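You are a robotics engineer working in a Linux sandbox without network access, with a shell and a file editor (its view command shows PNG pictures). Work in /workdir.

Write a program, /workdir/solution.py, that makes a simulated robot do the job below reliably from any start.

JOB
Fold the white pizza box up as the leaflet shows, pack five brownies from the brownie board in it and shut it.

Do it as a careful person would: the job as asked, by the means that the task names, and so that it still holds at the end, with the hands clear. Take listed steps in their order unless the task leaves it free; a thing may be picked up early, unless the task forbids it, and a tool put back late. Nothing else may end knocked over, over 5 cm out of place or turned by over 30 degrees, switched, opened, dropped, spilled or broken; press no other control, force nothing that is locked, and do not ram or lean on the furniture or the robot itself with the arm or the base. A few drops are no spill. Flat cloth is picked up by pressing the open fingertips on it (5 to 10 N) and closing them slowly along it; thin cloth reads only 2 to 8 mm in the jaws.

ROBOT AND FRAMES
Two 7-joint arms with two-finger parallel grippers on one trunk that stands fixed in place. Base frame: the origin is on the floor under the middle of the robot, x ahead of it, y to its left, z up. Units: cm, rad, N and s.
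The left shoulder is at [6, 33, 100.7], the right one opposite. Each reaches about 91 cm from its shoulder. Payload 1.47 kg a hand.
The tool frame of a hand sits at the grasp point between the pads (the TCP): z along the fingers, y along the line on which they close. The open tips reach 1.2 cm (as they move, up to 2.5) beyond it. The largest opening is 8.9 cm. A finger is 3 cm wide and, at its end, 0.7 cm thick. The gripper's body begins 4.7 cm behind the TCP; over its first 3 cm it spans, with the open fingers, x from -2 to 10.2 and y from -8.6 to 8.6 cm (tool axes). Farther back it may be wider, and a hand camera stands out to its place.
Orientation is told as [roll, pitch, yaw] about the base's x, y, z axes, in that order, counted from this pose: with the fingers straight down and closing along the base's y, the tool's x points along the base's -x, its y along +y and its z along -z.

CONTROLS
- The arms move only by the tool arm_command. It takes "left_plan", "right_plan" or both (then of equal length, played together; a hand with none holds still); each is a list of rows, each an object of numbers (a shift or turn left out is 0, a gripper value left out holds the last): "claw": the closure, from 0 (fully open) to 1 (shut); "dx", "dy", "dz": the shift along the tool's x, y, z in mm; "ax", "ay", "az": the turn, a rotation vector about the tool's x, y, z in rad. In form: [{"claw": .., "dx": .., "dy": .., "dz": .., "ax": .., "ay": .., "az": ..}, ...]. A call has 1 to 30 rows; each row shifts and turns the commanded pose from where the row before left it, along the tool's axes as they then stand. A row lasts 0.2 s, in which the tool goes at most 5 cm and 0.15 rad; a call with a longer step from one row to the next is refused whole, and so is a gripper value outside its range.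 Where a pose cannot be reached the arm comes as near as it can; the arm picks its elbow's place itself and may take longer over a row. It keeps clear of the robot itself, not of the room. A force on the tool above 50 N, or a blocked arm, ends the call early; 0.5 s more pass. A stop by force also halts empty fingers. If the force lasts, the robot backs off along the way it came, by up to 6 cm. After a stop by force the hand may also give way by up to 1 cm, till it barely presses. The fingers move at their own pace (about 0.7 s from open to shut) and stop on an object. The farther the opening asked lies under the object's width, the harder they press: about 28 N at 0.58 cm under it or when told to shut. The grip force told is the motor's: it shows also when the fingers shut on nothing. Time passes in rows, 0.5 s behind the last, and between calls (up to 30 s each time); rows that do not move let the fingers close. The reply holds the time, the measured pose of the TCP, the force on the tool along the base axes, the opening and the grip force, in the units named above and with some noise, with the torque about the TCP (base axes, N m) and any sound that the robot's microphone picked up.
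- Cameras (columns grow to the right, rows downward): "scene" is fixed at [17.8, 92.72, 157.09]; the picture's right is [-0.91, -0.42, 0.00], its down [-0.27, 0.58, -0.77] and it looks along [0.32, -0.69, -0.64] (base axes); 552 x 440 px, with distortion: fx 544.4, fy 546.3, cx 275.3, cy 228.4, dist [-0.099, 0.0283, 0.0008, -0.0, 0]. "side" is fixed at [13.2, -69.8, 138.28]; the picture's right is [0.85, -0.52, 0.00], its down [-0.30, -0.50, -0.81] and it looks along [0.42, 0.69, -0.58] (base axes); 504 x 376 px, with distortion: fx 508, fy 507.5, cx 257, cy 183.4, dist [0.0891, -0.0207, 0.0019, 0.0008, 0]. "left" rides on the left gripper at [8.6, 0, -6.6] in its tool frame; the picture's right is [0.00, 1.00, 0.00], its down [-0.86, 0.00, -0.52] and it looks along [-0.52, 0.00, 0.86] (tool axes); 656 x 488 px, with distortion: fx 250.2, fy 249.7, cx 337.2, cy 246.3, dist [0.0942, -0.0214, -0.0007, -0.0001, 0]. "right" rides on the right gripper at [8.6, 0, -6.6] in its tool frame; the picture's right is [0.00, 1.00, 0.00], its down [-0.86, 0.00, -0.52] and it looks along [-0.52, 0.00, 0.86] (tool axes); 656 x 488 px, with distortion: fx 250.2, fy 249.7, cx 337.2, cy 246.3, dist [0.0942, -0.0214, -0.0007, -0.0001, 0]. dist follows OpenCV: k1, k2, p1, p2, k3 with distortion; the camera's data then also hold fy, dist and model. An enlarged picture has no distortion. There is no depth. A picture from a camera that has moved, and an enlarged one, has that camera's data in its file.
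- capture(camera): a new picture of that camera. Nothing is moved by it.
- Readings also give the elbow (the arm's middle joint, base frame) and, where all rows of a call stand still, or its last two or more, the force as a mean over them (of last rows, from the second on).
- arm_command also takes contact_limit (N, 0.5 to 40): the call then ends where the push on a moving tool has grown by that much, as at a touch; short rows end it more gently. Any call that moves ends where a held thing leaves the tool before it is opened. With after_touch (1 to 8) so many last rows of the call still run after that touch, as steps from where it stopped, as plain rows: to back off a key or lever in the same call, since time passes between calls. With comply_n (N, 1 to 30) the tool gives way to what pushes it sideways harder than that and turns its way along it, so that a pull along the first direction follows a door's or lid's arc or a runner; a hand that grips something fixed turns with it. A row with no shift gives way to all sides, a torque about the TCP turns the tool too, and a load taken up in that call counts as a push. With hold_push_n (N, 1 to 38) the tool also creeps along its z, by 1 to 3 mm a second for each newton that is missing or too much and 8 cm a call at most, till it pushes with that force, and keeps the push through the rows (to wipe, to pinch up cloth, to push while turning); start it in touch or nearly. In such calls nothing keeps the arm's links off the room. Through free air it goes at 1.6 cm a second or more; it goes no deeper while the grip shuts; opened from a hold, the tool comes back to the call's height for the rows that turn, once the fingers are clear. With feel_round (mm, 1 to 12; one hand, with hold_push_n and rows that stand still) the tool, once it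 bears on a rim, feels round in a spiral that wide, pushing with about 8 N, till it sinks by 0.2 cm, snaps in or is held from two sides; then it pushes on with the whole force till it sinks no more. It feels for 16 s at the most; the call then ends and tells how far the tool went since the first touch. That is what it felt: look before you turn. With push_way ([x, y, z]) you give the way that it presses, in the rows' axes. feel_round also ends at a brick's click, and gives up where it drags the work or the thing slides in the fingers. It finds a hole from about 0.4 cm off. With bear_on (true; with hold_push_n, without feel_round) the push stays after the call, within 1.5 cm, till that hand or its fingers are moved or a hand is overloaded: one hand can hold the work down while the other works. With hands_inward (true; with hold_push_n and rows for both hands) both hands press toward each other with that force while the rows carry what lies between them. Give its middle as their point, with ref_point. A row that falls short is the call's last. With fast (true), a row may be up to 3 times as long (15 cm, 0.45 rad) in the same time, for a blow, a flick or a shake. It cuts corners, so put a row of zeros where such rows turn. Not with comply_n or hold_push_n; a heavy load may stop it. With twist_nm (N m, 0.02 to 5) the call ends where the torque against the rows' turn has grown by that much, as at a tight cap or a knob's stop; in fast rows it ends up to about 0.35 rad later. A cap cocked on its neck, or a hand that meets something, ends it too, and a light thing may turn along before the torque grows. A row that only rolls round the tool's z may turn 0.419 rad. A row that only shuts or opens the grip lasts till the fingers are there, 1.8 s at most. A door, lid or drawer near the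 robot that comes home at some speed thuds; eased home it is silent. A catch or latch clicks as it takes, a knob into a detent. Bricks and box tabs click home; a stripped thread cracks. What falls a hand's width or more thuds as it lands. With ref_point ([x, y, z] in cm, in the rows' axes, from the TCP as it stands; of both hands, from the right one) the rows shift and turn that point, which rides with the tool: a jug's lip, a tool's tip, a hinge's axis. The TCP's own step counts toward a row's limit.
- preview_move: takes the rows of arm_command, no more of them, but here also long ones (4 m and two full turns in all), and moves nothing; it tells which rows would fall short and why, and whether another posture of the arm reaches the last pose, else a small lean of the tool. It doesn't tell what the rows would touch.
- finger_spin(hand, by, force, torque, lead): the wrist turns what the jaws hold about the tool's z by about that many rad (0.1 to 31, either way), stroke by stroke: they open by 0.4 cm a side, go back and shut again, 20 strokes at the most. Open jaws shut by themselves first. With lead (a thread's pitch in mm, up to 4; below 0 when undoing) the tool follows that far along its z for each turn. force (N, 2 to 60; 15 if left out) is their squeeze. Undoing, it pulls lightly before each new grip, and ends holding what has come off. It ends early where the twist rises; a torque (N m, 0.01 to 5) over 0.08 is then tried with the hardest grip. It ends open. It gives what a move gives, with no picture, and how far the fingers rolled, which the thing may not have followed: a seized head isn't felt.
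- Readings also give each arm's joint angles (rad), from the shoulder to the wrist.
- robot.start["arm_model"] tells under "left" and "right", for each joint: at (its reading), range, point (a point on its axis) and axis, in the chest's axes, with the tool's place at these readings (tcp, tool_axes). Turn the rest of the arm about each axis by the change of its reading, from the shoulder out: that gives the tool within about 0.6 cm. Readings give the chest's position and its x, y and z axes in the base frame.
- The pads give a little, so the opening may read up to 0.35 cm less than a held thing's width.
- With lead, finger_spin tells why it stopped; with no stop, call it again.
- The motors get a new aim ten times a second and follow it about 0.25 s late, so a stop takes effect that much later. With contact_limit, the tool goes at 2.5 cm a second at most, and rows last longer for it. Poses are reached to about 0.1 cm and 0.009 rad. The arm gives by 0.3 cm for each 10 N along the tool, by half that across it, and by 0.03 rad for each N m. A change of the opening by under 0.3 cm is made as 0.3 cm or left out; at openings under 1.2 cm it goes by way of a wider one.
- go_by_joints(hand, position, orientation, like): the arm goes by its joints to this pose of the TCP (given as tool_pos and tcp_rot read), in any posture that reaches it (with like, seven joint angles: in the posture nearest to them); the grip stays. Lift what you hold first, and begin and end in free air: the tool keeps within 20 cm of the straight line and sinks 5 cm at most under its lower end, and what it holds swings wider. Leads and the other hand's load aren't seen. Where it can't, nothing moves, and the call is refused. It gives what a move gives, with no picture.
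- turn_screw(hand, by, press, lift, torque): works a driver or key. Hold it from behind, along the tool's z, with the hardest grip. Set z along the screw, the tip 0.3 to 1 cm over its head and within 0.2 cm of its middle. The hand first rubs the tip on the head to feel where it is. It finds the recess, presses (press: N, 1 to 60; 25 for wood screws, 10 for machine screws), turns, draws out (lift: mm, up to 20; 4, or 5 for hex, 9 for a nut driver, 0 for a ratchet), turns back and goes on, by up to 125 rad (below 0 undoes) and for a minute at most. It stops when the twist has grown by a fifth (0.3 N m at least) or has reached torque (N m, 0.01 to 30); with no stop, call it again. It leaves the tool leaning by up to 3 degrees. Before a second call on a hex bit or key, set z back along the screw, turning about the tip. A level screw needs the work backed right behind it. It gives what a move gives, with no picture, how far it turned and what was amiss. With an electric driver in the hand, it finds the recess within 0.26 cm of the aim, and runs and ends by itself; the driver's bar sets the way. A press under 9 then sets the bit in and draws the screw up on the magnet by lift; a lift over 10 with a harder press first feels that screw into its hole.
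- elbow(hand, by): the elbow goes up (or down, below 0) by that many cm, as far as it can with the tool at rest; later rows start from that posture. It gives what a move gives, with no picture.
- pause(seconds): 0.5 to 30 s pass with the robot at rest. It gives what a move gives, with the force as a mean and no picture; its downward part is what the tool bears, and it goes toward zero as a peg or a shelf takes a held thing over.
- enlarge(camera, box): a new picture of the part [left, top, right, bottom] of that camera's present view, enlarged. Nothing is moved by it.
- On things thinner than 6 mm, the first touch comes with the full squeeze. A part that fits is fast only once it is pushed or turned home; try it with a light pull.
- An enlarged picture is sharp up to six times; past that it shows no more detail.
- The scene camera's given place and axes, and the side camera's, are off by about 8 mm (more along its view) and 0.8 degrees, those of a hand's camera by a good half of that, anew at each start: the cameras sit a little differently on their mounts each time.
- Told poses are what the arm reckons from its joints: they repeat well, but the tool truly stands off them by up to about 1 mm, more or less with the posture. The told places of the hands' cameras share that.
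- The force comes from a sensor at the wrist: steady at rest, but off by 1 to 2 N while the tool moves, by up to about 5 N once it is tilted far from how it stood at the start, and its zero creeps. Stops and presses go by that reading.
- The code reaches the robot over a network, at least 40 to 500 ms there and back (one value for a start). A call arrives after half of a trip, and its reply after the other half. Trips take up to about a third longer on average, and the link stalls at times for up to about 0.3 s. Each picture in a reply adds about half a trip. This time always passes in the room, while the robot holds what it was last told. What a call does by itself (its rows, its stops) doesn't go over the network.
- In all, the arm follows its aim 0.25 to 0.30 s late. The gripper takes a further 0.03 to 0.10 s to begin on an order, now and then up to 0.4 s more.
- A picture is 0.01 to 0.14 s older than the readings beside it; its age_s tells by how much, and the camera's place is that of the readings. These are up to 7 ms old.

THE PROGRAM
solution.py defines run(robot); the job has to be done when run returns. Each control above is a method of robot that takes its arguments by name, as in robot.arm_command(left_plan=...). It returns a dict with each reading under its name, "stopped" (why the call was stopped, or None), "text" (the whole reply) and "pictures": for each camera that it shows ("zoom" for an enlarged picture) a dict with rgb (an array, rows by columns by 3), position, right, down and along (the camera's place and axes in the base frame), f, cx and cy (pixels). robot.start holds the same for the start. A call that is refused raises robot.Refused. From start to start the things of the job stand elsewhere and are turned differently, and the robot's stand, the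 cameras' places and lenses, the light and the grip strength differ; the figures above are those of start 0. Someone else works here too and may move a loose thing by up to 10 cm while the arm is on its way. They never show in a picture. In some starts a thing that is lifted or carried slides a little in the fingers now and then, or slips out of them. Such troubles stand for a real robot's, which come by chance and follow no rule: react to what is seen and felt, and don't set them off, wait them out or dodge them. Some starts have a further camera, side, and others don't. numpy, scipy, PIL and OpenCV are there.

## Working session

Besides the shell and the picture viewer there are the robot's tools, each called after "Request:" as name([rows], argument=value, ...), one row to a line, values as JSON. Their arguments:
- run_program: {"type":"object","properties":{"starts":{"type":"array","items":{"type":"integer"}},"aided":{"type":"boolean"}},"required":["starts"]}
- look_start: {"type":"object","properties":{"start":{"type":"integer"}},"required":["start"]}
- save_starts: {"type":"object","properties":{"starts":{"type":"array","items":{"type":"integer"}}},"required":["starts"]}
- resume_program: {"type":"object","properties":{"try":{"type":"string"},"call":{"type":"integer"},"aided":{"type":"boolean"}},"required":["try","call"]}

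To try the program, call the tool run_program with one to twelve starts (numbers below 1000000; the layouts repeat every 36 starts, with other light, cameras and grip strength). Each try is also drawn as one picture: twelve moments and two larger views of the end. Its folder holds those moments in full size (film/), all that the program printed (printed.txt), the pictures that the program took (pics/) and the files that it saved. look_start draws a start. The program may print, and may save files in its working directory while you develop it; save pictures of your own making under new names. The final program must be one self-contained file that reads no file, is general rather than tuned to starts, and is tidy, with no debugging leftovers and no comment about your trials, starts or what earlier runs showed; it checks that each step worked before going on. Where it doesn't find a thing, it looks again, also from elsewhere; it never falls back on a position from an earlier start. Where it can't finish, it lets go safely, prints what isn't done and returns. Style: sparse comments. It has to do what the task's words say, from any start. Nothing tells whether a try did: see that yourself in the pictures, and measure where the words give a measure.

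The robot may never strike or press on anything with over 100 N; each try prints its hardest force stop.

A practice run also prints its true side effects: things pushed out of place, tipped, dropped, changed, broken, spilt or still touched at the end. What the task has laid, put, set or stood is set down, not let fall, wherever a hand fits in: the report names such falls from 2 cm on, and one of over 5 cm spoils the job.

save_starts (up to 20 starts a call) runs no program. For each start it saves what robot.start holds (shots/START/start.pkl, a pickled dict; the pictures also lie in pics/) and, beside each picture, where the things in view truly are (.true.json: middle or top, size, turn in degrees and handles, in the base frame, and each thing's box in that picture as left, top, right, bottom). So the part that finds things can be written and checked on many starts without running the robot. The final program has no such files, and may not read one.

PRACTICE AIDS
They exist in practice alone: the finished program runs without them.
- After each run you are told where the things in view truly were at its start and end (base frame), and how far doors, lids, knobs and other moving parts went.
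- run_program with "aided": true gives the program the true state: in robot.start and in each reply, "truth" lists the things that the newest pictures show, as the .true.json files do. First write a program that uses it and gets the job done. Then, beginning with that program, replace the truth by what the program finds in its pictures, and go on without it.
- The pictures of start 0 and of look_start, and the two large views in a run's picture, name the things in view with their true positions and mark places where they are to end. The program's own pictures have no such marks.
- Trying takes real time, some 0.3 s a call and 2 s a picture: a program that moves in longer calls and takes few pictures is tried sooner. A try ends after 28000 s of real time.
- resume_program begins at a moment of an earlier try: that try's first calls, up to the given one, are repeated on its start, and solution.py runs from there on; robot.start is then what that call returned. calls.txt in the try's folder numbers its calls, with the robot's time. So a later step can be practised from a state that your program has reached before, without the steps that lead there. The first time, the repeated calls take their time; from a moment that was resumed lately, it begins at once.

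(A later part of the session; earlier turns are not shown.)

View /workdir/v/a.png

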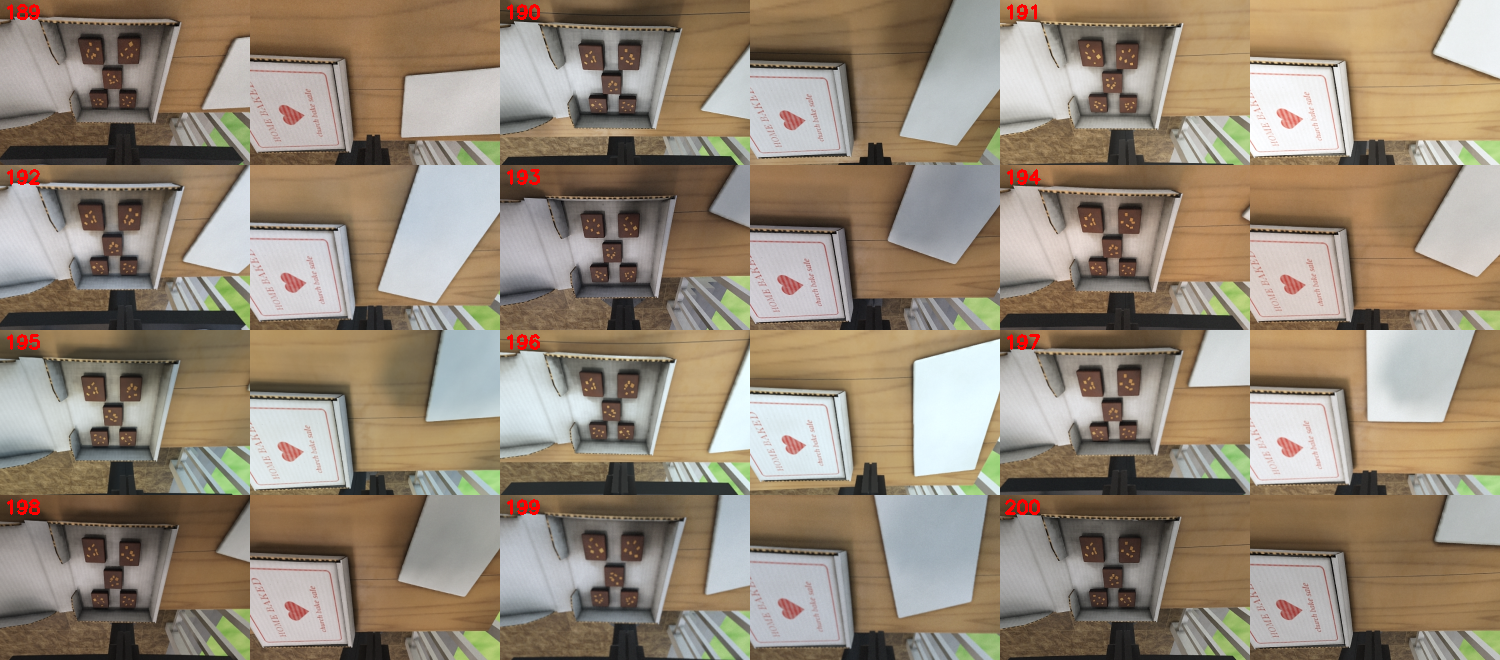

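```bash
cd /workdir && sed -n 576,786p solution.py; sed -n 999,1013p solution.py; grep -l "blocked" runs/*/printed.txt | tail -30
```

```text
def to_state(place, axes):
    """A pose as six numbers: the place, the tilt about x and y, and the yaw."""
    side = np.cross(-UP, axes[:, 2])
    tilt = side / max(np.linalg.norm(side), 1e-9) * np.arccos(np.clip(-axes[2, 2], -1, 1))
    level = spin(-tilt) @ axes @ FINGERS_DOWN
    return vec(*place, *tilt[:2], (np.arctan2(level[1, 0], level[0, 0]) + np.pi / 4) % (2 * np.pi) - np.pi / 4)


def state_axes(state):
    return spin(vec(*state[3:5], 0)) @ spin(state[5] * UP) @ FINGERS_DOWN


def row_between(start, end):
    axes = state_axes(start)
    shift = 10 * (end[:3] - start[:3]) @ axes
    twist = Rotation.from_matrix(axes.T @ state_axes(end)).as_rotvec()
    return dict(zip(('dx', 'dy', 'dz', 'ax', 'ay', 'az'), map(float, np.r_[shift.round(4), twist.round(6)])))


class Arms:
    """Takes the hands through aims, allowing for how the arms give under a push."""
    JOINT_GIVE = vec(0.68, 0.56, 1.64, 1.5, 2.1, 1.5, 2.8) * 1e-3
    MOST_GIVE = 2.9

    def __init__(self, robot):
        self.robot, self.reading, self.model = robot, robot.start, robot.start['arm_model']
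        self.shoulder = {h: np.add(self.model[h]['point'][0], robot.start['chest position']) for h in HANDS}
        self.bias = {h: np.zeros(3) for h in HANDS}
        self.zero = {h: np.zeros(3) for h in HANDS}
        self.state = {h: self.measured(h) for h in HANDS}
        self.clicked = False
        self.bearing_ways = {}

    def pose(self, hand):
        axes = Rotation.from_euler('xyz', self.reading[hand + '_tcp_rot']).as_matrix() @ FINGERS_DOWN
        return np.array(self.reading[hand + '_tool_pos'], float), axes

    def where(self, hand, point=TIP):
        place, axes = self.pose(hand)
        return place + axes @ point

    def force(self, hand):
        return self.reading[hand + '_force'] - self.zero[hand]

    def width(self, hand):
        return self.reading[hand + '_width']

    def grip(self, hand):
        return self.reading[hand + '_grip_force']

    def bearing(self, hand, place):
        return np.arctan2(*(place - self.shoulder[hand])[1::-1])

    def measured(self, hand):
        """The present state, its yaw counted within the last joint's one turn."""
        state = to_state(*self.pose(hand))
        roll = self.reading[hand + '_joint angles'][6] * (1 if hand == 'left' else -1)
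        state[5] += 2 * np.pi * np.round((self.bearing(hand, state[:3]) + np.pi + roll - state[5]) / (2 * np.pi))
        return state

    def straighten(self, hand):
        """Close to its shoulder an arm's posture wanders till the elbow swings out; set it upright again."""
        angles, sign = self.reading[hand + '_joint angles'], 1 if hand == 'right' else -1
        state = self.measured(hand)
        bearing = self.bearing(hand, state[:3])
        if abs(angles[0] - sign * bearing) > 0.6:
            like = [sign * bearing, 0.2, 0, angles[3], 0, angles[5], sign * (bearing + np.pi - state[5])]
            try:
                self.reading = self.robot.go_by_joints(hand=hand, like=list(map(float, like)),
                                                       position=self.reading[hand + '_tool_pos'],
                                                       orientation=self.reading[hand + '_tcp_rot'])
            except self.robot.Refused:
                return
            self.state[hand] = self.measured(hand)

    def stretch(self, hand, aim):
        """The part of its full length that the arm needs for an aim."""
        points = np.array(self.model[hand]['point'])
        full = np.linalg.norm(points[3] - points[0]) + np.linalg.norm(points[4] - points[3])
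        wrist = (self.model[hand]['tcp'] - points[4]) @ np.array(self.model[hand]['tool_axes']).T
        way = (aim.place - self.shoulder[hand]) @ aim.axes - aim.point
        return np.hypot(np.linalg.norm(way[:2]) - np.linalg.norm(wrist[:2]), way[2] - abs(wrist[2])) / full

    def nearer(self, hand, aim, most=0.95):
        """The aim, drawn back toward the shoulder till it is within reach."""
        while self.stretch(hand, aim) > most:
            aim = aim._replace(place=aim.place + unit((self.shoulder[hand] - aim.place) * (1, 1, 0)))
        return aim

    def jacobian(self, hand):
        model, axes, shift, joints = self.model[hand], np.eye(3), np.zeros(3), []
        for axis, point, then, now in zip(model['axis'], model['point'], model['at'],
                                          self.reading[hand + '_joint angles']):
            axis, point = axes @ unit(np.array(axis)), axes @ point + shift
            joints.append((axis, point))
            rotation = spin(axis * (now - then))
            axes, shift = rotation @ axes, rotation @ (shift - point) + point
        tcp = axes @ model['tcp'] + shift
        return np.array([np.r_[np.cross(axis, tcp - point) / 100, axis] for axis, point in joints]).T

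    def give(self, hand, aim):
        """Shift and turn by which the arm yields to an aim's push."""
        along = aim.axes[:, 2] * (aim.axes[:, 2] @ aim.push)
        moment, jacobian = np.cross(aim.axes @ aim.point / 100, aim.push), self.jacobian(hand)
        give = jacobian @ (self.JOINT_GIVE * (np.r_[aim.push, moment] @ jacobian))
        return np.r_[100 * give[:3] + 0.034 * along + 0.0125 * (aim.push - along), give[3:] + 0.019 * moment]

    def goal(self, hand, aim):
        give = self.give(hand, aim)
        give /= max(1, np.linalg.norm(give[:3]) / self.MOST_GIVE)
        state = to_state(aim.place - aim.axes @ aim.point + give[:3] + self.bias[hand], spin(give[3:]) @ aim.axes)
        state[5] = np.clip(state[5], *(self.bearing(hand, state[:3]) + np.radians([9, 351])))
        return state

    def bear_on(self, hand, aim):
        """Press with an aim's full push, also while the other hand works."""
        self.move(step=0.7, **{hand: [aim._replace(push=0 * aim.push), aim._replace(push=0.6 * aim.push)]})
        give = self.give(hand, aim)[:3]
        way = self.bearing_ways[hand] = unit(give)
        push = aim.push * min(1, self.MOST_GIVE / np.linalg.norm(give))
        self.reading = self.robot.arm_command(
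            **{hand + '_plan': [{'dz': 0.0}] * 8}, bear_on=True, hold_push_n=float((push - self.zero[hand]) @ way),
            push_way=list(map(float, way @ state_axes(self.state[hand]))))
        if self.reading['stopped']:
            raise Trouble(self.reading['stopped'].split(';')[0])

    def ease_off(self):
        """End what bear_on began."""
        while self.bearing_ways:
            hand, way = self.bearing_ways.popitem()
            row = row_between(self.state[hand], self.state[hand] - np.r_[1.8 * way, 0, 0, 0])
            self.reading = self.robot.arm_command(**{hand + '_plan': [row] * 3 + [{'dz': 0.0}]})
            self.state[hand] = self.measured(hand) + np.r_[self.bias[hand], 0, 0, 0]

    def move(self, step=4.5, rest=0, touch=None, trim=False, **plans):
        """Play each hand's aims, leg by leg together. True if it ended at a touch.

        With trim, the hands that end without a push take their place error and force zero there."""
        plans = {h: plan if isinstance(plan, list) else [plan] for h, plan in plans.items()}
        legs = [{h: plan[min(k, len(plan) - 1)] for h, plan in plans.items()}
                for k in range(max(map(len, plans.values())))]
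        legs = [{h: (self.goal(h, aim), aim.width) for h, aim in leg.items()} for leg in legs]
        others = {h: (self.state[h], None) for h in HANDS if h not in plans}
        for _ in range(6):
            why, done = self.play(legs, step, rest + trim, touch)
            if why in (None, 'touch'):
                break
            if why != 'interrupted':
                raise Trouble(why)
            legs = [{**others, **leg} for leg in legs[done:]]
        else:
            raise Trouble('a place could not be reached')
        for hand, plan in plans.items():
            if trim and not why and not plan[-1].push.any():
                self.bias[hand] = np.clip(self.state[hand][:3] - self.pose(hand)[0], -0.5, 0.5)
                self.zero[hand] = np.array(self.reading[hand + '_force'])
        return why == 'touch'

    def play(self, legs, step, rest, touch):
        """Returns why the rows ended early, if they did, and how many legs were done."""
        path, rows, owner = {h: [self.state[h]] for h in legs[0]}, {h: [] for h in legs[0]}, []
        for index, leg in enumerate(legs):
            gaps = np.reshape([goal - path[h][-1] for h, (goal, _) in leg.items()], (-1, 2, 3))
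            count = max(int(np.ceil((np.linalg.norm(gaps, axis=2) / (step, 0.136)).max())), 1)
            extra = rest if index == len(legs) - 1 else 0
            owner += [index] * (count + extra)
            for hand, (goal, width) in leg.items():
                states = list(np.linspace(path[hand][-1], goal, count + 1)) + [goal] * extra
                added = [row_between(a, b) for a, b in zip(states, states[1:])]
                if width is not None:
                    added[0]['claw'] = float(np.clip(1 - width / FULL_OPEN, 0, 1))
                path[hand] += states[1:]
                rows[hand] += added
        limit = {'contact_limit': touch} if touch else {}
        for first in range(0, len(owner), 30):
            last = min(first + 30, len(owner))
            self.reading = self.robot.arm_command(**{h + '_plan': r[first:last] for h, r in rows.items()}, **limit)
            stopped, text = self.reading['stopped'], self.reading['text']
            self.clicked |= bool(re.search(r'heard:.*click', text))
            short = re.search(r'out of reach.*', text)
            if not stopped and not short:
                self.state.update({hand: states[last] for hand, states in path.items()})
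                continue
            for hand, states in path.items():
                self.state[hand] = self.passed(hand, states[first:last + 1])
            if stopped and "row's line" in stopped:
                return 'touch', 0
            for hand in HANDS:
                if stopped or f'{hand} hand out of reach' in text:
                    self.state[hand] = self.measured(hand)
            row = re.search(r'row (\d+)', stopped or short[0])
            done = owner[min(first + (int(row[1]) if row else 1), last) - 1]
            if not stopped:
                return 'interrupted', min(done + 1, len(legs) - 1)
            return 'interrupted' if 'left the tool' in stopped else stopped.split(';')[0], done
        return None, len(legs)

    def passed(self, hand, states):
        """The state on a path that lies nearest to where the hand is."""
        fine = np.concatenate([np.linspace(a, b, 100) for a, b in zip(states, states[1:])])
        off = fine - self.measured(hand) - np.r_[self.bias[hand], 0, 0, 0]
        return fine[np.linalg.norm(off, axis=1).argmin()]

    def here(self, hand, shift=(0, 0, 0), width=None):
        """An aim near the present pose, without a push."""
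        return Aim(self.where(hand) + shift, self.pose(hand)[1], width, np.zeros(3), TIP)

    def wait(self, seconds):
        self.reading = self.robot.pause(seconds=seconds)


    def rise(self, *hands, height=10):
        self.arms.ease_off()
        ups = {hand: max(height - self.box.frame.local(self.arms.where(hand))[2], 0.5) for hand in hands}
        self.arms.move(**{hand: [self.arms.nearer(hand, self.arms.here(hand, z * UP), 0.99) for z in (0.5, up)]
                          for hand, up in ups.items()})

    def let_go(self):
        """Open what pinches and draw both hands straight up."""
        self.arms.ease_off()
        widths = {hand: self.arms.width(hand) for hand in HANDS}
        self.arms.move(rest=2, **{hand: self.arms.here(hand, width=width + 1.5 if 0.15 < width < 7 else width)
                                  for hand, width in widths.items()})
        self.rise(*HANDS, height=14)

    def achieve(self, what, done, act, yaws, creases=(), tries=4):
runs/063_start13/printed.txt
runs/066_start26/printed.txt
runs/066_start4/printed.txt
runs/068_start26/printed.txt
runs/109_start193/printed.txt
```

View /workdir/runs/109_start193/film.png

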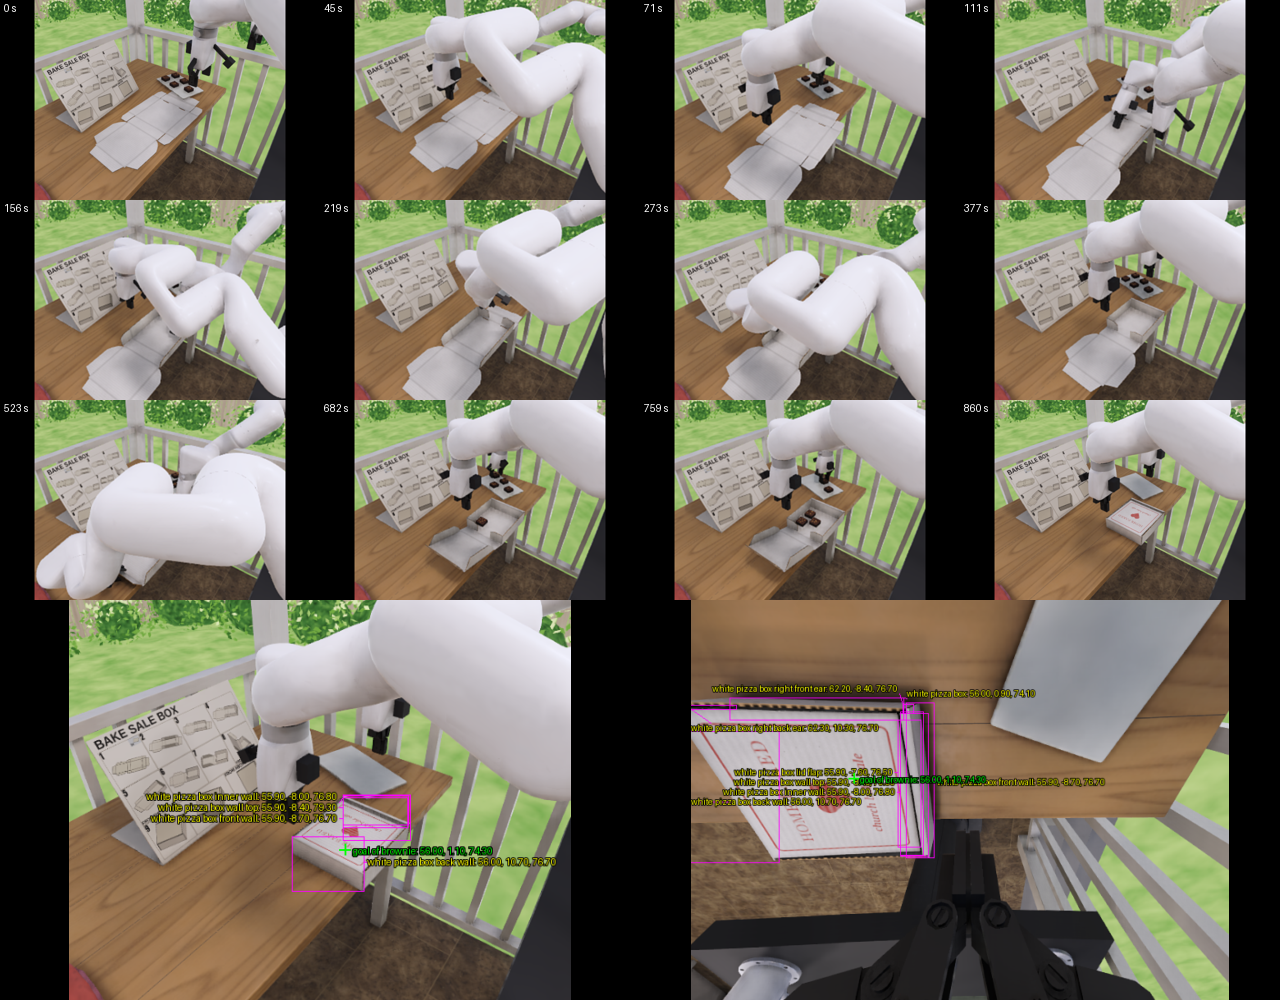

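```bash
cd /workdir && cat src/dbg.py; cat T S; sed -n 268,312p runs/109_start193/calls.txt | tr '\n' ';'
```

```text
# ---------------------------------------------------------------- development wrapper
import pickle, zlib, base64, sys, traceback, time as _time
np.set_printoptions(suppress=True, linewidth=200)
class D: n = 0; job = None; truth = {}; t0 = _time.time(); views = 0; step = ''; quiet = False
def log(*a):
    with open('log.txt', 'a') as f: _print(*a, file=f)
_print = print
def print(*a):
    log('PRINT', *a); _print(*a)
def short(name): return ''.join(w[0] for w in name.split()) if ' ' in name else name
def ours(name): return name.replace('white pizza box ', '').replace('left ', 'near ').replace('right ', 'far ').replace('lid wing', 'wing').replace('lid flap', 'flap')
def true_angles(T): return {ours(t['name']): t['now'] for t in T or [] if 'now' in t}
def abbr(n): return {'far wing': 'fW', 'near wing': 'nW', 'front wall': 'fw'}.get(n, short(n))
def fmt(A): return ' '.join(f'{abbr(k)}={v:.0f}' for k, v in sorted(A.items()) if abs(v) > .5)
class Counted:
    def __init__(s, robot): s.r = robot; s.start = robot.start; s.Refused = robot.Refused
    def __getattr__(s, k):
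        f = getattr(s.r, k)
        def g(**kw):
            out = f(**kw); D.n += 1; D.last = out
            for t in out.get('truth') or []:
                if t['name'] == 'white pizza box':
                    o = D.truth.get('box'); D.truth['box'] = t
                    if o and np.linalg.norm(np.subtract(o['centre'], t['centre'])) > 1.5: log('   BOX MOVED', o['centre'], o['yaw'], '->', t['centre'], t['yaw'])
            return out
        return g
_play = Arms.play
def play(s, legs, *a):
    why, done = _play(s, legs, *a); r = s.reading
    F = D.job.box.frame if D.job.box else Frame((0, 0, 74)); A = true_angles(r.get('truth'))
    ch = {k: v for k, v in A.items() if abs(v - D.truth.get(k, 0)) >= 2}; D.truth.update(ch)
    el = ''
    for h in HANDS:
        if np.linalg.norm(np.subtract(r[h + '_elbow'], D.truth.get(h, (0, 0, 0)))) > 6: D.truth[h] = r[h + '_elbow']; el += f' E{h[0]}' + str(np.round(r[h + '_elbow']).astype(int).tolist() + np.round(r[h + '_joint angles'][:3], 1).tolist()).replace(' ', '')
    f = lambda h: ' '.join(f'{v:.0f}' for v in F.axes.T @ s.force(h) + 0)
    log(f"[{D.n}] {r['time']:.0f}", *[f"{h[0]}({' '.join(f'{v:.2f}' for v in F.local(s.where(h)))}) F({f(h)}) w{s.width(h):.2f}" + (f" g{r[h+'_grip_force']:.1f}" if s.width(h) > .1 and r[h+'_grip_force'] > .4 else '') for h in HANDS if h in legs[0]],
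        *[f"|{h[0]} F({f(h)})" for h in HANDS if h not in legs[0] and np.linalg.norm(s.force(h)) > 4], ' '.join(f'{abbr(k)}={v:.0f}' for k, v in sorted(ch.items())), (r['stopped'] or '')[:90] + el,
        *[l[:200] for l in r['text'].split('\n') if not (l.startswith(('time:', 'chest ', 'left_', 'right_', 'stopped in', 'stops so far', 'hardest press')) or 'joints allow' in l)])
    return why, done
Arms.play = play
for _n in ('bear_on', 'ease_off', 'straighten'):
    def _w(s, *a, _f=getattr(Arms, _n), _n=_n):
        n = D.n; _f(s, *a); _n += f' give {np.linalg.norm(s.give(*a)[:3]):.2f}' if len(a) > 1 else ' ' + a[0] + str(np.round(s.reading[a[0] + '_joint angles'], 1)) if a else ''; F = D.job.box.frame if D.job.box else Frame((0, 0, 74)); r = s.reading
        if D.n > n: log(f"[{D.n}] {r['time']:.0f}", _n, *[f"{h[0]}({' '.join(f'{v:.2f}' for v in F.local(s.where(h)))}) F({' '.join(f'{v:.0f}' for v in F.axes.T @ s.force(h))}) w{s.width(h):.2f}" for h in HANDS],
            *[l[:300] for l in r['text'].split('\n') if not (l.startswith(('time:', 'chest ', 'left_', 'right_', 'stops so far')) or 'joints allow' in l)])
    setattr(Arms, _n, _w)
_init = View.__init__
def vinit(s, picture, name, hands, mount):
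    _init(s, picture, name, hands, mount); D.views += 1; s.id = f'{D.n:03d}{name[0]}'
    p = {k: v for k, v in picture.items() if k != 'rgb'}
    cv2.imwrite(f'snap_{s.id}.png', np.ascontiguousarray(np.asarray(picture['rgb'])[:, :, ::-1]))
    s.truth = getattr(D, 'last', D.job.robot.start).get('truth')
    with open('views.pkl', 'ab') as f: pickle.dump(('view', s.id, p, name, hands, mount.copy(), D.job.whites[name], s.truth, D.step), f)
View.__init__ = vinit
_follow = Box.follow
def follow(s, views, creases=()):
    before = (s.frame.origin, s.frame.yaw, dict(s.angles)); t0 = _time.process_time()
    ok = _follow(s, views, creases); seen, total = s.agreement(views)
    T = [t for v in views for t in v.truth or []]; A = true_angles(T); b = [t for t in T if t['name'] == 'white pizza box']
    with open('views.pkl', 'ab') as f: pickle.dump(('follow', [v.id for v in views], before, creases, D.step), f)
    log(f'  LOOK {ok} {seen:.0f}/{total} {_time.process_time()-t0:.1f}s at', s.frame.origin.round(2), round(s.frame.yaw, 1), 'true', b and (b[0]['centre'], b[0]['yaw']),
        ' '.join(f'{abbr(k)}={v:.0f}' + (f'!{A[k]:.0f}' if k in A and abs(A[k] - v) > 3 else '') for k, v in sorted(s.angles.items()) if abs(v) > .5 or abs(A.get(k, 0)) > 3))
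    if CHEAT and b:
        bad = np.linalg.norm(s.frame.origin[:2] - b[0]['centre'][:2]) > .3 or abs(s.frame.yaw - b[0]['yaw']) > 1.5
        if bad: s.frame = Frame((*b[0]['centre'][:2], s.frame.origin[2]), b[0]['yaw']); log('  CHEAT frame')
        for k, v in A.items():
            if abs(v - s.angles[k]) > 4: s.angles[k] = v
        return True
    return ok
Box.follow = follow
_cov = covered
def covered(views, points):
    c = _cov(views, points); log('  COVERED', round(c, 3)); return c
_find = find_brownies
def find_brownies(views, *a, **k):
    t0 = _time.process_time(); out = _find(views, *a, **k)
    T = {tuple(t['centre']): t for v in views[-1:] for t in v.truth or [] if t['name'] == 'brownie'}
    def err(b):
        if not T: return ' '.join(f'{x:.1f}' for x in (*b.origin, b.yaw))
        c = min(T, key=lambda c: np.linalg.norm(b.origin - c)); return ' '.join(f'{x:.1f}' for x in (*(b.origin + (0, 0, .9) - c), (b.yaw - T[c]['yaw'] + 45) % 90 - 45))
    log(f'  BROWNIES {len(out)} of {len(T)} {_time.process_time()-t0:.1f}s', ' | '.join(err(b) for b in out))
    return out
def save_state(job, index):
    a = job.arms
    st = dict(n=D.n, index=index, mounts=job.mounts, whites=job.whites, arms={k: v for k, v in a.__dict__.items() if k not in ('robot', 'reading')},
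              box=job.box and (job.box.frame.origin, job.box.frame.yaw, job.box.angles), table=job.table and (job.table.point, job.table.yaw, job.table.room_grid.astype(np.float16)),
              rest={k: v for k, v in job.__dict__.items() if k not in ('robot', 'arms', 'mounts', 'whites', 'box', 'table', 'views')})
    with open('state.pkl', 'ab') as f: pickle.dump(st, f)
def load_state(job, st):
    D.n = st['n']; job.mounts, job.whites = st['mounts'], st['whites']; job.arms.__dict__.update(st['arms']); job.__dict__.update(st['rest'])
    job.box = Box(Frame(*st['box'][:2])); job.box.angles = st['box'][2]
    job.table = TableTop.__new__(TableTop); job.table.point, job.table.yaw, g = st['table']; job.table.room_grid = g.astype(float)
_jinit, _steps = Job.__init__, Job.steps
ST = RESUME and pickle.loads(zlib.decompress(base64.b64decode(RESUME)))
def jinit(s, robot):
    D.job = s
    if ST:
        robot.start.setdefault('arm_model', ST['arms']['model']); robot.start.setdefault('chest position', [0, 0, 100.7])
    _jinit(s, Counted(robot))
    if ST: load_state(s, ST)
def steps(s):
    def wrap(i, name, step):
        def go():
            if i > LAST: raise SystemExit
            D.step = name; save_state(s, i); log(f'== {i} {name} call {D.n} robot {s.arms.reading["time"]:.0f}s real {_time.time()-D.t0:.0f}s'); step()
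        return go
    return [(n, wrap(i, n, f)) for i, (n, f) in enumerate(_steps(s)) if i >= (ST['index'] if ST else 0)]
Job.__init__, Job.steps = jinit, steps
_run = run
def run(robot):
    try: _run(robot)
    except SystemExit: pass
    except Exception: log('PRINT CRASH', traceback.format_exc())
    log(f'== end call {D.n} robot {D.job.arms.reading["time"]:.0f}s real {_time.time()-D.t0:.0f}s')
#!/bin/bash
# ./T run start step: the log of one step
awk -v s="$3" '/^== /{p=($2==s)} p' /workdir/runs/$1_start$2/log.txt | cut -c1-${4:-190}
#!/bin/bash
# ./S [run] [pattern]: summary of a run's logs
cd /workdir; r=${1:-$(ls runs | tail -1 | cut -c1-3)}
for d in runs/$r*; do echo "#### $d"; grep -E "${2:-^== end|LOOK|PRINT|MOVED|CHEAT|Error|BROWN}" $d/log.txt | cut -c1-${3:-210}; done
268 586.2 s arm_command;269 587.9 s arm_command;270 590.0 s arm_command;271 591.1 s arm_command;272 592.6 s arm_command;273 594.0 s arm_command;274 595.6 s arm_command;275 596.0 s capture;276 599.8 s arm_command;277 600.2 s capture;278 603.2 s arm_command;279 603.6 s capture;280 607.9 s arm_command;281 610.3 s arm_command;282 610.6 s capture;283 613.2 s arm_command;284 616.8 s arm_command;285 618.4 s arm_command;286 618.8 s capture;287 621.1 s arm_command;288 622.8 s arm_command;289 624.3 s arm_command;290 627.3 s arm_command;291 627.7 s capture;292 630.8 s arm_command;293 631.1 s capture;294 633.5 s arm_command;295 633.9 s capture;296 639.1 s arm_command;297 641.5 s arm_command;298 641.9 s capture;299 644.0 s arm_command;300 647.5 s arm_command;301 649.1 s arm_command;302 649.5 s capture;303 651.6 s arm_command;304 652.0 s capture;305 655.6 s arm_command;306 657.2 s arm_command;307 658.7 s arm_command;308 661.8 s arm_command;309 662.1 s capture;310 665.2 s arm_command;311 665.6 s capture;312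 667.9 s arm_command;
```

```bash
cd /workdir && ./M && cat runs/063_start13/printed.txt runs/066_start26/printed.txt runs/066_start4/printed.txt runs/068_start26/printed.txt | grep blocked; sed -n 1636,1680p solution.py
```

```text
Tue Dec 29 17:29:45 2026
fold the near wing up: stopped in row 8 (right hand): the arm was blocked (hand on something outside)
fold the near wing up: stopped in row 8 (right hand): the arm was blocked (hand on something outside)
fold the near wing up: stopped in row 8 (right hand): the arm was blocked (hand on something outside)
fold the near wing up: stopped in row 8 (right hand): the arm was blocked (hand on something outside)
pack a brownie: stopped in row 5 (right hand): the arm was blocked (forearm on something outside)
pack a brownie: stopped in row 5 (right hand): the arm was blocked (forearm on something outside)
Stopped: stopped in row 4 (right hand): the arm was blocked. Not done: pack five brownies, shut the lid
pack a brownie: stopped in row 5 (right hand): the arm was blocked (forearm on something outside)
pack a brownie: stopped in row 5 (right hand): the arm was blocked (forearm on something outside)
pack a brownie: stopped in row 3 (right hand): the arm was blocked (forearm on something outside)
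pack a brownie: stopped in row 1 (right hand): the arm was blocked (forearm on something outside)
pack a brownie: stopped in row 1 (right hand): the arm was blocked (forearm on something outside)
pack a brownie: stopped in row 1 (right hand): the arm was blocked (forearm on something outside)
pack a brownie: stopped in row 1 (right hand): the arm was blocked (forearm on something outside)
pack a brownie: stopped in row 1 (right hand): the arm was blocked (forearm on something outside)
        self.box.angles.update({'back wall': 90, 'lid': 90, 'flap': 88, 'near wing': 90, 'far wing': 90})
        self.rise('left', height=12)

    def shut(self):
        self.achieve('shut the lid', lambda: self.bend('back wall', 'lid') > 175, self.shut_lid, (180, 180),
                     [('lid', 0, 93, 'back wall'), ('back wall', 0, 93), ('lid', 0, 96)], tries=3)

    def steps(self):
        return [('find the flat box', self.survey),
                ('lay it out', self.lay_out),
                ('near side up', lambda: self.fold_side(-1)),
                ('far side up', lambda: self.fold_side(1)),
                ('near front ear in', lambda: self.fold_front_ear(-1)),
                ('far front ear in', lambda: self.fold_front_ear(1)),
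                ('edge of the front up', self.bend_inner_wall),
                ('front wall up and locked', self.lock_front),
                ('make room for the lid', lambda: self.settle(self.LID_ROOM, 1, 62, self.slide_box)),
                ('back ears in', self.fold_back_ears),
                ('flap up', self.fold_flap),
                ('near wing up', lambda: self.fold_wing(-1)),
                ('far wing up', lambda: self.fold_wing(1)),
                ('back wall up', self.raise_back),
                ('pack five brownies', self.pack),
                ('shut the lid', self.shut)]


def run(robot):
    job = Job(robot)
    steps = job.steps()
    for index, (_, step) in enumerate(steps):
        try:
            step()
        except (GiveUp, Trouble, robot.Refused) as reason:
            print(f'Stopped: {reason}. Not done:', ', '.join(name for name, _ in steps[index:]))
            try:
                job.let_go()
            except (Trouble, robot.Refused):
                print('The hands could not be drawn clear.')
            return
    print('The box is folded, holds five brownies and is shut.')

RESUME=None
CHEAT=0
LAST=99
```

Request:
run_program(starts=[193], aided=true)

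```text
start 193: the program ran to its end; ended at 846 s after 400 calls; force stops 0; side effects: none; picture: runs/110_start193/film.png
truly, at the start (base frame, cm): white pizza box middle [64.8, -1.0, 74.2], turned -3.0 degrees; brownie middle [64.7, -25.4, 76.1], turned 71.0 degrees; white pizza box inside top [64.8, -0.9, 74.3], turned -3.0 degrees; brownie middle [79.5, -34.5, 76.0], turned 69.0 degrees; brownie middle [74.0, -24.7, 76.1], turned 73.0 degrees; brownie middle [71.5, -31.7, 76.0], turned 67.0 degrees; brownie middle [82.0, -27.5, 76.1], turned 76.0 degrees; white pizza box left side middle [53.1, -0.5, 74.2], turned to -0.0 degrees (shut 90.0, open 0.0); white pizza box left back ear middle [53.6, 11.7, 74.2], turned to 0.0 degrees (shut 90.0, open 0.0); white pizza box left front ear middle [52.5, -12.7, 74.2], turned to -0.0 degrees (shut 90.0, open 0.0); white pizza box back wall middle [65.3, 11.2, 74.2], turned to 0.0 degrees (shut 90.0, open 0.0); white pizza box left lid wing middle [55.2, 23.7, 74.2], turned to 0.0 degrees (shut 90.0, open 0.0); white pizza box front wall middle [64.2, -13.2, 74.2], turned to 0.0 degrees (shut 90.0, open 0.0); white pizza box wall top middle [64.1, -16.1, 74.2], turned to -0.0 degrees (shut 90.0, open 0.0); white pizza box inner wall middle [63.9, -19.0, 74.1], turned to -0.0 degrees (shut 90.0, open 0.0); white pizza box lid middle [65.9, 22.9, 74.2], turned to 0.0 degrees (shut 90.0, open 0.0)
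truly, at the end (base frame, cm): white pizza box middle [55.6, 0.9, 74.1], turned 1.0 degrees; brownie middle [60.6, 4.7, 75.2], turned 91.0 degrees; white pizza box inside top [55.6, 1.1, 74.3], turned 1.0 degrees; brownie middle [60.7, -2.0, 75.2], turned 91.0 degrees; brownie middle [55.7, 1.3, 75.2], turned 91.0 degrees; brownie middle [50.5, 4.7, 75.2], turned 91.0 degrees; brownie middle [50.7, -2.1, 75.2], turned 91.0 degrees; white pizza box wall top middle [55.7, -8.5, 79.3], turned to 81.4 degrees (shut 90.0, open 0.0); white pizza box front wall middle [55.7, -8.8, 76.7], turned to 89.5 degrees (shut 90.0, open 0.0); white pizza box right front ear middle [62.0, -8.4, 76.7], turned to 89.6 degrees (shut 90.0, open 0.0); white pizza box inner wall middle [55.7, -8.1, 76.8], turned to 97.7 degrees (shut 90.0, open 0.0); white pizza box lid flap middle [55.7, -7.7, 76.5], turned to 87.6 degrees (shut 90.0, open 0.0); white pizza box back wall middle [55.5, 10.6, 76.7], turned to 89.5 degrees (shut 90.0, open 0.0); white pizza box right back ear middle [61.8, 10.3, 76.7], turned to 89.6 degrees (shut 90.0, open 0.0); white pizza box left front ear middle [49.5, -8.5, 76.7], turned to 89.6 degrees (shut 90.0, open 0.0); white pizza box left back ear middle [49.2, 10.2, 76.7], turned to 89.6 degrees (shut 90.0, open 0.0)
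truly, parts that move: white pizza box left side turns from 90 (shut) to 0 (open) degrees: -0 at the start, -0 to 140.6 on the way, 89.5 at the end; white pizza box left back ear turns from 90 (shut) to 0 (open) degrees: 0 at the start, -12.5 to 152.4 on the way, 89.6 at the end; white pizza box left front ear turns from 90 (shut) to 0 (open) degrees: -0 at the start, -12.6 to 148.9 on the way, 89.6 at the end; white pizza box back wall turns from 90 (shut) to 0 (open) degrees: 0 at the start, -0.5 to 90.5 on the way, 89.5 at the end; white pizza box left lid wing turns from 90 (shut) to 0 (open) degrees: 0 at the start, 0 to 157.7 on the way, 92.2 at the end; white pizza box front wall turns from 90 (shut) to 0 (open) degrees: 0 at the start, 0 to 90.6 on the way, 89.5 at the end; white pizza box wall top turns from 90 (shut) to 0 (open) degrees: -0 at the start, -0 to 96.1 on the way, 81.4 at the end; white pizza box inner wall turns from 90 (shut) to 0 (open) degrees: -0 at the start, -0.3 to 108.5 on the way, 97.7 at the end
pack a brownie: stopped in row 2 (right hand): the arm was blocked (forearm on something outside)
The box is folded, holds five brownies and is shut.
```

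```bash
cd /workdir && cp final_107.bak solution.py && ./T 110 193 14 260 | head -60; grep -h "Er\[" runs/110_start193/log.txt | grep -o "^\[[0-9]*\]\|Er\[[^]]*\]" | paste - - | tr '\n' ' '
```

```text
== 14 pack five brownies call 245 robot 545s real 794s
[246] 549 r(-0.60 -1.93 20.00) F(0 -1 -0) w0.00 bw=18 
  LOOK True 111/140 0.2s at [55.78  0.88 74.04] 0.7 true ([55.6, 0.9, 74.1], 1.0) bw=22!18 fbe=91 ffe=90 fs=92 fW=93 flap=50 fw=87 iw=91!98 lid=-5!-1 nbe=90 nfe=90 ns=87 nW=92 wt=96!81
  BROWNIES 0 of 5 0.2s 
[248] 553 r(10.81 -28.80 20.05) F(-0 -0 0) w0.00   Er[16,-29,128,0.7,0.2,-0.6]
  BROWNIES 4 of 5 0.4s -0.0 -0.1 0.0 -0.6 | 0.0 -0.2 0.0 -1.1 | -0.0 -0.1 0.0 0.8 | 0.1 -0.1 0.0 1.8
[250] 557 r(1.54 -28.91 20.01) F(0 0 0) w0.00  
  BROWNIES 5 of 5 2.0s -0.0 -0.1 0.0 -0.6 | -0.0 -0.1 0.0 -0.7 | 0.0 -0.2 0.0 -1.1 | -0.0 -0.1 0.0 0.8 | 0.1 -0.1 0.0 1.8
[252] 561 r(25.96 -28.91 12.50) F(-0 0 1) w6.00   Er[32,-26,113,0.3,1.0,-0.5]
[253] 563 r(25.93 -28.91 7.45) F(0 -0 0) w6.00  
  BROWNIES 2 of 5 0.4s -0.0 -0.1 0.0 -0.3 | 0.0 -0.1 0.0 -0.1
[255] 566 r(25.84 -28.94 4.11) F(-0 0 0) w6.00  
  BROWNIES 2 of 5 0.4s 0.0 -0.1 0.0 -0.6 | -0.6 0.0 -1.0 1.0
[257] 569 r(25.84 -28.92 1.71) F(0 -0 0) w6.00  
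[258] 571 r(25.84 -28.92 1.75) F(1 -0 1) w3.60 g1.7  
[259] 572 r(25.80 -28.93 2.82) F(0 -0 0) w3.60 g2.6  
[260] 574 r(25.82 -28.94 7.25) F(0 0 -1) w3.60 g1.3  
[261] 577 r(5.04 -12.48 7.20) F(0 -0 -1) w3.60 g2.1   Er[18,-20,125,1.0,0.5,-0.6]
[262] 579 r(5.05 -4.10 7.20) F(0 -0 -1) w3.60 g2.0  
[263] 581 r(4.99 3.74 3.49) F(0 0 -1) w3.60 g2.3   Er[20,-13,119,1.1,0.8,-0.5]
[264] 584 r(4.97 3.71 1.06) F(0 -0 -0) w3.60 g2.3  
[265] 585 r(4.90 3.68 1.09) F(0 -0 -0) w4.88  
[266] 586 r(5.01 3.71 9.61) F(0 -0 -1) w4.88  
[267] 589 r(-0.72 -1.94 19.91) F(0 -0 -0) w0.00   Er[18,-20,125,1.0,0.5,-0.6]
  LOOK True 112/139 0.2s at [55.73  0.89 74.04] 0.8 true ([55.6, 0.9, 74.1], 1.0) bw=21 fbe=91 ffe=91 fs=92 fW=93 flap=50 fw=87 iw=91!98 lid=-3 nbe=90 nfe=90 ns=87 nW=92 wt=96!81
  BROWNIES 1 of 5 0.3s 0.1 -0.1 0.0 0.4
[269] 593 r(10.82 -28.79 20.01) F(0 0 -0) w0.00   Er[16,-28,128,0.8,0.2,-0.7]
[270] 596 straighten right[ 0.1  0.2 -0.   2.  -0.1  0.6  0.1] l(3.09 17.13 16.83) F(0 0 -0) w0.00 r(10.81 -28.77 20.01) F(0 0 -0) w0.00
  BROWNIES 4 of 5 0.4s -0.0 -0.1 0.0 0.8 | 0.0 -0.2 0.0 0.2 | -0.0 -0.1 0.0 1.4 | 0.4 -1.0 0.7 0.9
[272] 598 r(1.15 -28.91 20.20) F(-0 -0 -0) w0.00  
  BROWNIES 5 of 5 1.2s -0.0 -0.1 0.0 0.8 | -0.0 -0.1 0.0 -1.5 | 0.0 -0.2 0.0 0.2 | -0.0 -0.1 0.0 1.4 | 0.4 -1.0 0.7 0.9
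[274] 603 r(23.08 -35.75 12.54) F(0 -0 -0) w6.00   Er[32,-32,116,0.1,0.9,-0.1]
[275] 606 r(23.04 -35.72 7.56) F(0 -0 -0) w6.00  
  BROWNIES 3 of 5 0.6s 0.0 -0.1 0.0 -0.1 | -0.0 -0.2 0.0 0.5 | 0.1 -5.9 -1.0 21.4
[277] 609 r(23.04 -35.80 9.80) F(0 0 0) w6.00  
[278] 613 r(23.35 -35.69 12.72) F(-0 0 -1) w6.00   Er[32,-42,112,-0.4,1.0,0.5]
[279] 615 r(23.28 -35.65 7.66) F(-0 0 -1) w6.00  
  BROWNIES 4 of 5 0.7s 0.1 -0.2 0.0 -0.1 | 0.0 -0.2 0.0 1.7 | 0.1 -0.2 0.0 -0.7 | -0.1 -5.0 0.0 21.6
[281] 618 r(23.51 -35.28 5.88) F(0 -0 0) w6.00  stopped in row 2 (right hand): the arm was blocked (forearm on something outside); the com the right forearm leant on something, up to 28 N
PRINT pack a brownie: stopped in row 2 (right hand): the arm was blocked (forearm on something outside)
[282] 619 l(3.12 17.29 16.69) F(-0 -0 -0) w0.00 r(23.52 -35.28 5.89) F(0 -0 0) w7.52   the right forearm leant on something, up to 8 N
[283] 621 l(3.18 17.52 17.02) F(-0 -0 -0) w0.00 r(23.58 -35.26 13.97) F(0 -0 1) w7.52  
[284] 625 r(-0.58 -2.03 20.04) F(0 -0 1) w0.00   Er[21,-26,125,0.4,0.4,0.3]
  LOOK True 113/140 0.2s at [55.71  0.86 74.04] 0.7 true ([55.6, 0.9, 74.1], 1.0) bw=20 fbe=91 ffe=91 fs=91 fW=93 flap=50 fw=87 iw=91!98 lid=-2 nbe=90 nfe=90 ns=88 nW=92 wt=97!81
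  BROWNIES 1 of 5 0.2s 0.1 -0.1 0.0 -0.4
[286] 629 r(10.98 -29.03 19.97) F(0 -0 1) w0.00   Er[17,-32,128,0.0,0.2,0.1]
  BROWNIES 4 of 5 0.4s -0.0 -0.1 0.0 0.4 | -0.0 -0.1 0.0 -0.8 | 0.0 -0.2 0.0 -0.2 | 0.4 -1.0 0.7 0.1
[288] 632 r(1.49 -28.91 20.04) F(-0 -0 0) w0.00  
  BROWNIES 5 of 5 2.2s -0.0 -0.1 0.0 0.4 | -0.0 -0.1 0.0 -1.7 | -0.0 -0.1 0.0 -0.8 | 0.0 -0.2 0.0 -0.2 | 0.4 -1.0 0.7 0.1
[290] 637 r(23.45 -35.72 12.39) F(0 -0 0) w6.00   Er[32,-33,115,0.0,0.9,-0.0]
[291] 640 r(23.41 -35.75 7.29) F(0 -0 1) w6.00  
  BROWNIES 3 of 5 0.5s -0.0 -0.2 0.0 0.5 | -0.0 -0.2 0.0 0.0 | 1.9 -6.0 -1.0 24.8
[293] 643 r(23.34 -35.79 5.84) F(0 0 0) w0.00  
[294] 648 r(23.42 -35.79 3.03) F(0 -0 0) w0.00  stopped in row 21 (right hand): the force on the tool changed by as much as was asked; the
[295] 650 r(22.38 -35.45 2.85) F(-0 -1 2) w0.00  
[296] 652 r(22.42 -35.50 10.14) F(-0 -0 -0) w0.00  
[297] 654 r(22.48 -35.49 10.81) F(-0 -0 0) w0.00  
[298] 655 r(22.52 -35.35 12.41) F(-0 -0 -0) w6.00  
[299] 657 r(22.49 -35.39 7.40) F(0 -0 -0) w6.00  
  BROWNIES 2 of 5 0.6s -0.1 -0.1 0.0 0.5 | 0.0 -0.1 0.0 0.1
[2]	Er[12,-29,130,0.7,0.1,-0.2] [8]	Er[28,-21,117,0.5,0.8,-0.1] [12]	Er[26,-26,122,0.4,0.6,-0.1] [15]	Er[16,-31,128,0.3,0.2,-0.2] [19]	Er[31,-32,117,0.1,0.8,-0.0] [29]	Er[21,-23,124,0.6,0.5,-0.2] [32]	Er[24,-19,120,0.7,0.7,-0.1] [36]	Er[21,-23,124,0.6,0.5,-0.2] [40]	Er[29,-22,116,0.4,0.8,0.1] [50]	Er[21,-23,124,0.6,0.5,-0.2] [76]	Er[15,-21,126,1.0,0.4,-0.4] [77]	Er[19,-17,122,1.0,0.6,-0.3] [79]	Er[16,-22,126,1.0,0.4,-0.4] [87]	Er[30,-18,111,0.6,1.0,-0.3] [90]	Er[24,-18,119,0.8,0.8,-0.4] [93]	Er[18,-23,126,0.9,0.4,-0.5] [101]	Er[22,-21,122,0.7,0.6,-0.4] [112]	Er[18,-23,126,0.9,0.4,-0.5] [120]	Er[2,-10,119,2.0,0.8,-1.1] [123]	Er[9,-11,121,1.6,0.7,-0.9] [126]	Er[15,-14,122,1.3,0.6,-0.6] [128]	Er[22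,-19,122,0.8,0.6,-0.3] [155]	Er[19,-26,126,0.6,0.4,-0.3] [158]	Er[22,-21,123,0.7,0.6,-0.3] [170]	Er[19,-26,126,0.6,0.4,-0.3] [173]	Er[22,-20,122,0.7,0.6,-0.0] [174]	Er[26,-15,113,0.7,0.9,0.0] [191]	Er[20,-20,124,0.9,0.5,-0.3] [195]	Er[24,-19,120,0.7,0.7,-0.1] [196]	Er[27,-14,111,0.8,1.0,-0.1] [206]	Er[19,-19,124,0.9,0.5,-0.4] [211]	Er[23,-14,115,0.8,0.9,-0.1] [228]	Er[19,-19,124,0.9,0.5,-0.4] [248]	Er[16,-29,128,0.7,0.2,-0.6] [252]	Er[32,-26,113,0.3,1.0,-0.5] [261]	Er[18,-20,125,1.0,0.5,-0.6] [263]	Er[20,-13,119,1.1,0.8,-0.5] [267]	Er[18,-20,125,1.0,0.5,-0.6] [269]	Er[16,-28,128,0.8,0.2,-0.7] [274]	Er[32,-32,116,0.1,0.9,-0.1] [278]	Er[32,-42,112,-0.4,1.0,0.5] [284]	Er[21,-26,125,0.4,0.4,0.3] [286]	Er[17,-32,128,0.0,0.2,0.1] [290]	Er[32,-33,115,0.0,0.9,-0.0] [307]	Er[23,-27,125,0.3,0.5,0.1] [309]	Er[25,-23,121,0.4,0.6,0.1] [313]	Er[21,-25,125,0.4,0.4,0.2] [315]	Er[16,-32,128,0.1,0.2,-0.0] [319]	Er[32,-30,116,0.1,0.9,-0.0] [328]	Er[21,-27,126,0.3,0.4,0.1] [330]	Er[25,-22,121,0.5,0.6,0.1] [334]	Er[21,-25,125,0.5,0.4,0.1] [336]	Er[17,-32,128,0.1,0.2,-0.1] [340]	Er[29,-32,119,0.1,0.7,-0.1] [349]	Er[18,-28,128,0.4,0.3,0.1] [351]	Er[23,-21,122,0.6,0.6,0.1] [357]	Er[16,-32,128,0.2,0.2,-0.1] [361]	Er[24,-30,124,0.2,0.5,-0.1] [370]	Er[18,-28,127,0.4,0.3,0.1] [372]	Er[22,-24,124,0.5,0.5,0.1] [394]	Er[18,-29,128,0.4,0.2,-0.2] 
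```

```bash
cd /workdir && ls runs/110_start193/ | grep snap | tail -42 | tr '\n' ' '; python3 - <<'E'
import cv2,numpy as np
ims=[]
for n in ('273r','276r','280r','292r'):
    im=cv2.imread(f'runs/110_start193/snap_{n}.png'); cv2.putText(im,n,(4,18),0,.6,(0,0,255),2); ims.append(im)
cv2.imwrite('v/a.png',np.vstack([np.hstack(ims[:2]),np.hstack(ims[2:])]))
E
ls *.py; grep -h "leant" runs/*/log.txt | wc -l;  grep -l "leant" runs/*/log.txt | tr '\n' ' '
```

```text
snap_193l.png snap_194r.png snap_208l.png snap_209r.png snap_230l.png snap_231r.png snap_244l.png snap_245r.png snap_247r.png snap_249r.png snap_251r.png snap_254r.png snap_256r.png snap_268r.png snap_271r.png snap_273r.png snap_276r.png snap_280r.png snap_285r.png snap_287r.png snap_289r.png snap_292r.png snap_300r.png snap_302r.png snap_314r.png snap_316r.png snap_318r.png snap_321r.png snap_323r.png snap_335r.png snap_337r.png snap_339r.png snap_342r.png snap_344r.png snap_356r.png snap_358r.png snap_360r.png snap_363r.png snap_365r.png snap_377r.png snap_399l.png snap_400r.png cam.py
e.py
e_close.py
e_keep.py
fitk.py
lib.py
load.py
mock.py
ops.py
p.py
show.py
solution.py
sub.py
t1.py
t_cake.py
t_cov.py
t_find.py
t_fix.py
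t_fol.py
t_fol2.py
t_fp.py
t_fp2.py
t_hue.py
t_level.py
t_map.py
t_map2.py
t_map3.py
t_map4.py
t_pk.py
t_res.py
t_room.py
t_tab.py
t_tab2.py
top.py
tr.py
31
runs/030_start24/log.txt runs/066_start26/log.txt runs/066_start4/log.txt runs/068_start26/log.txt runs/110_start193/log.txt 
```

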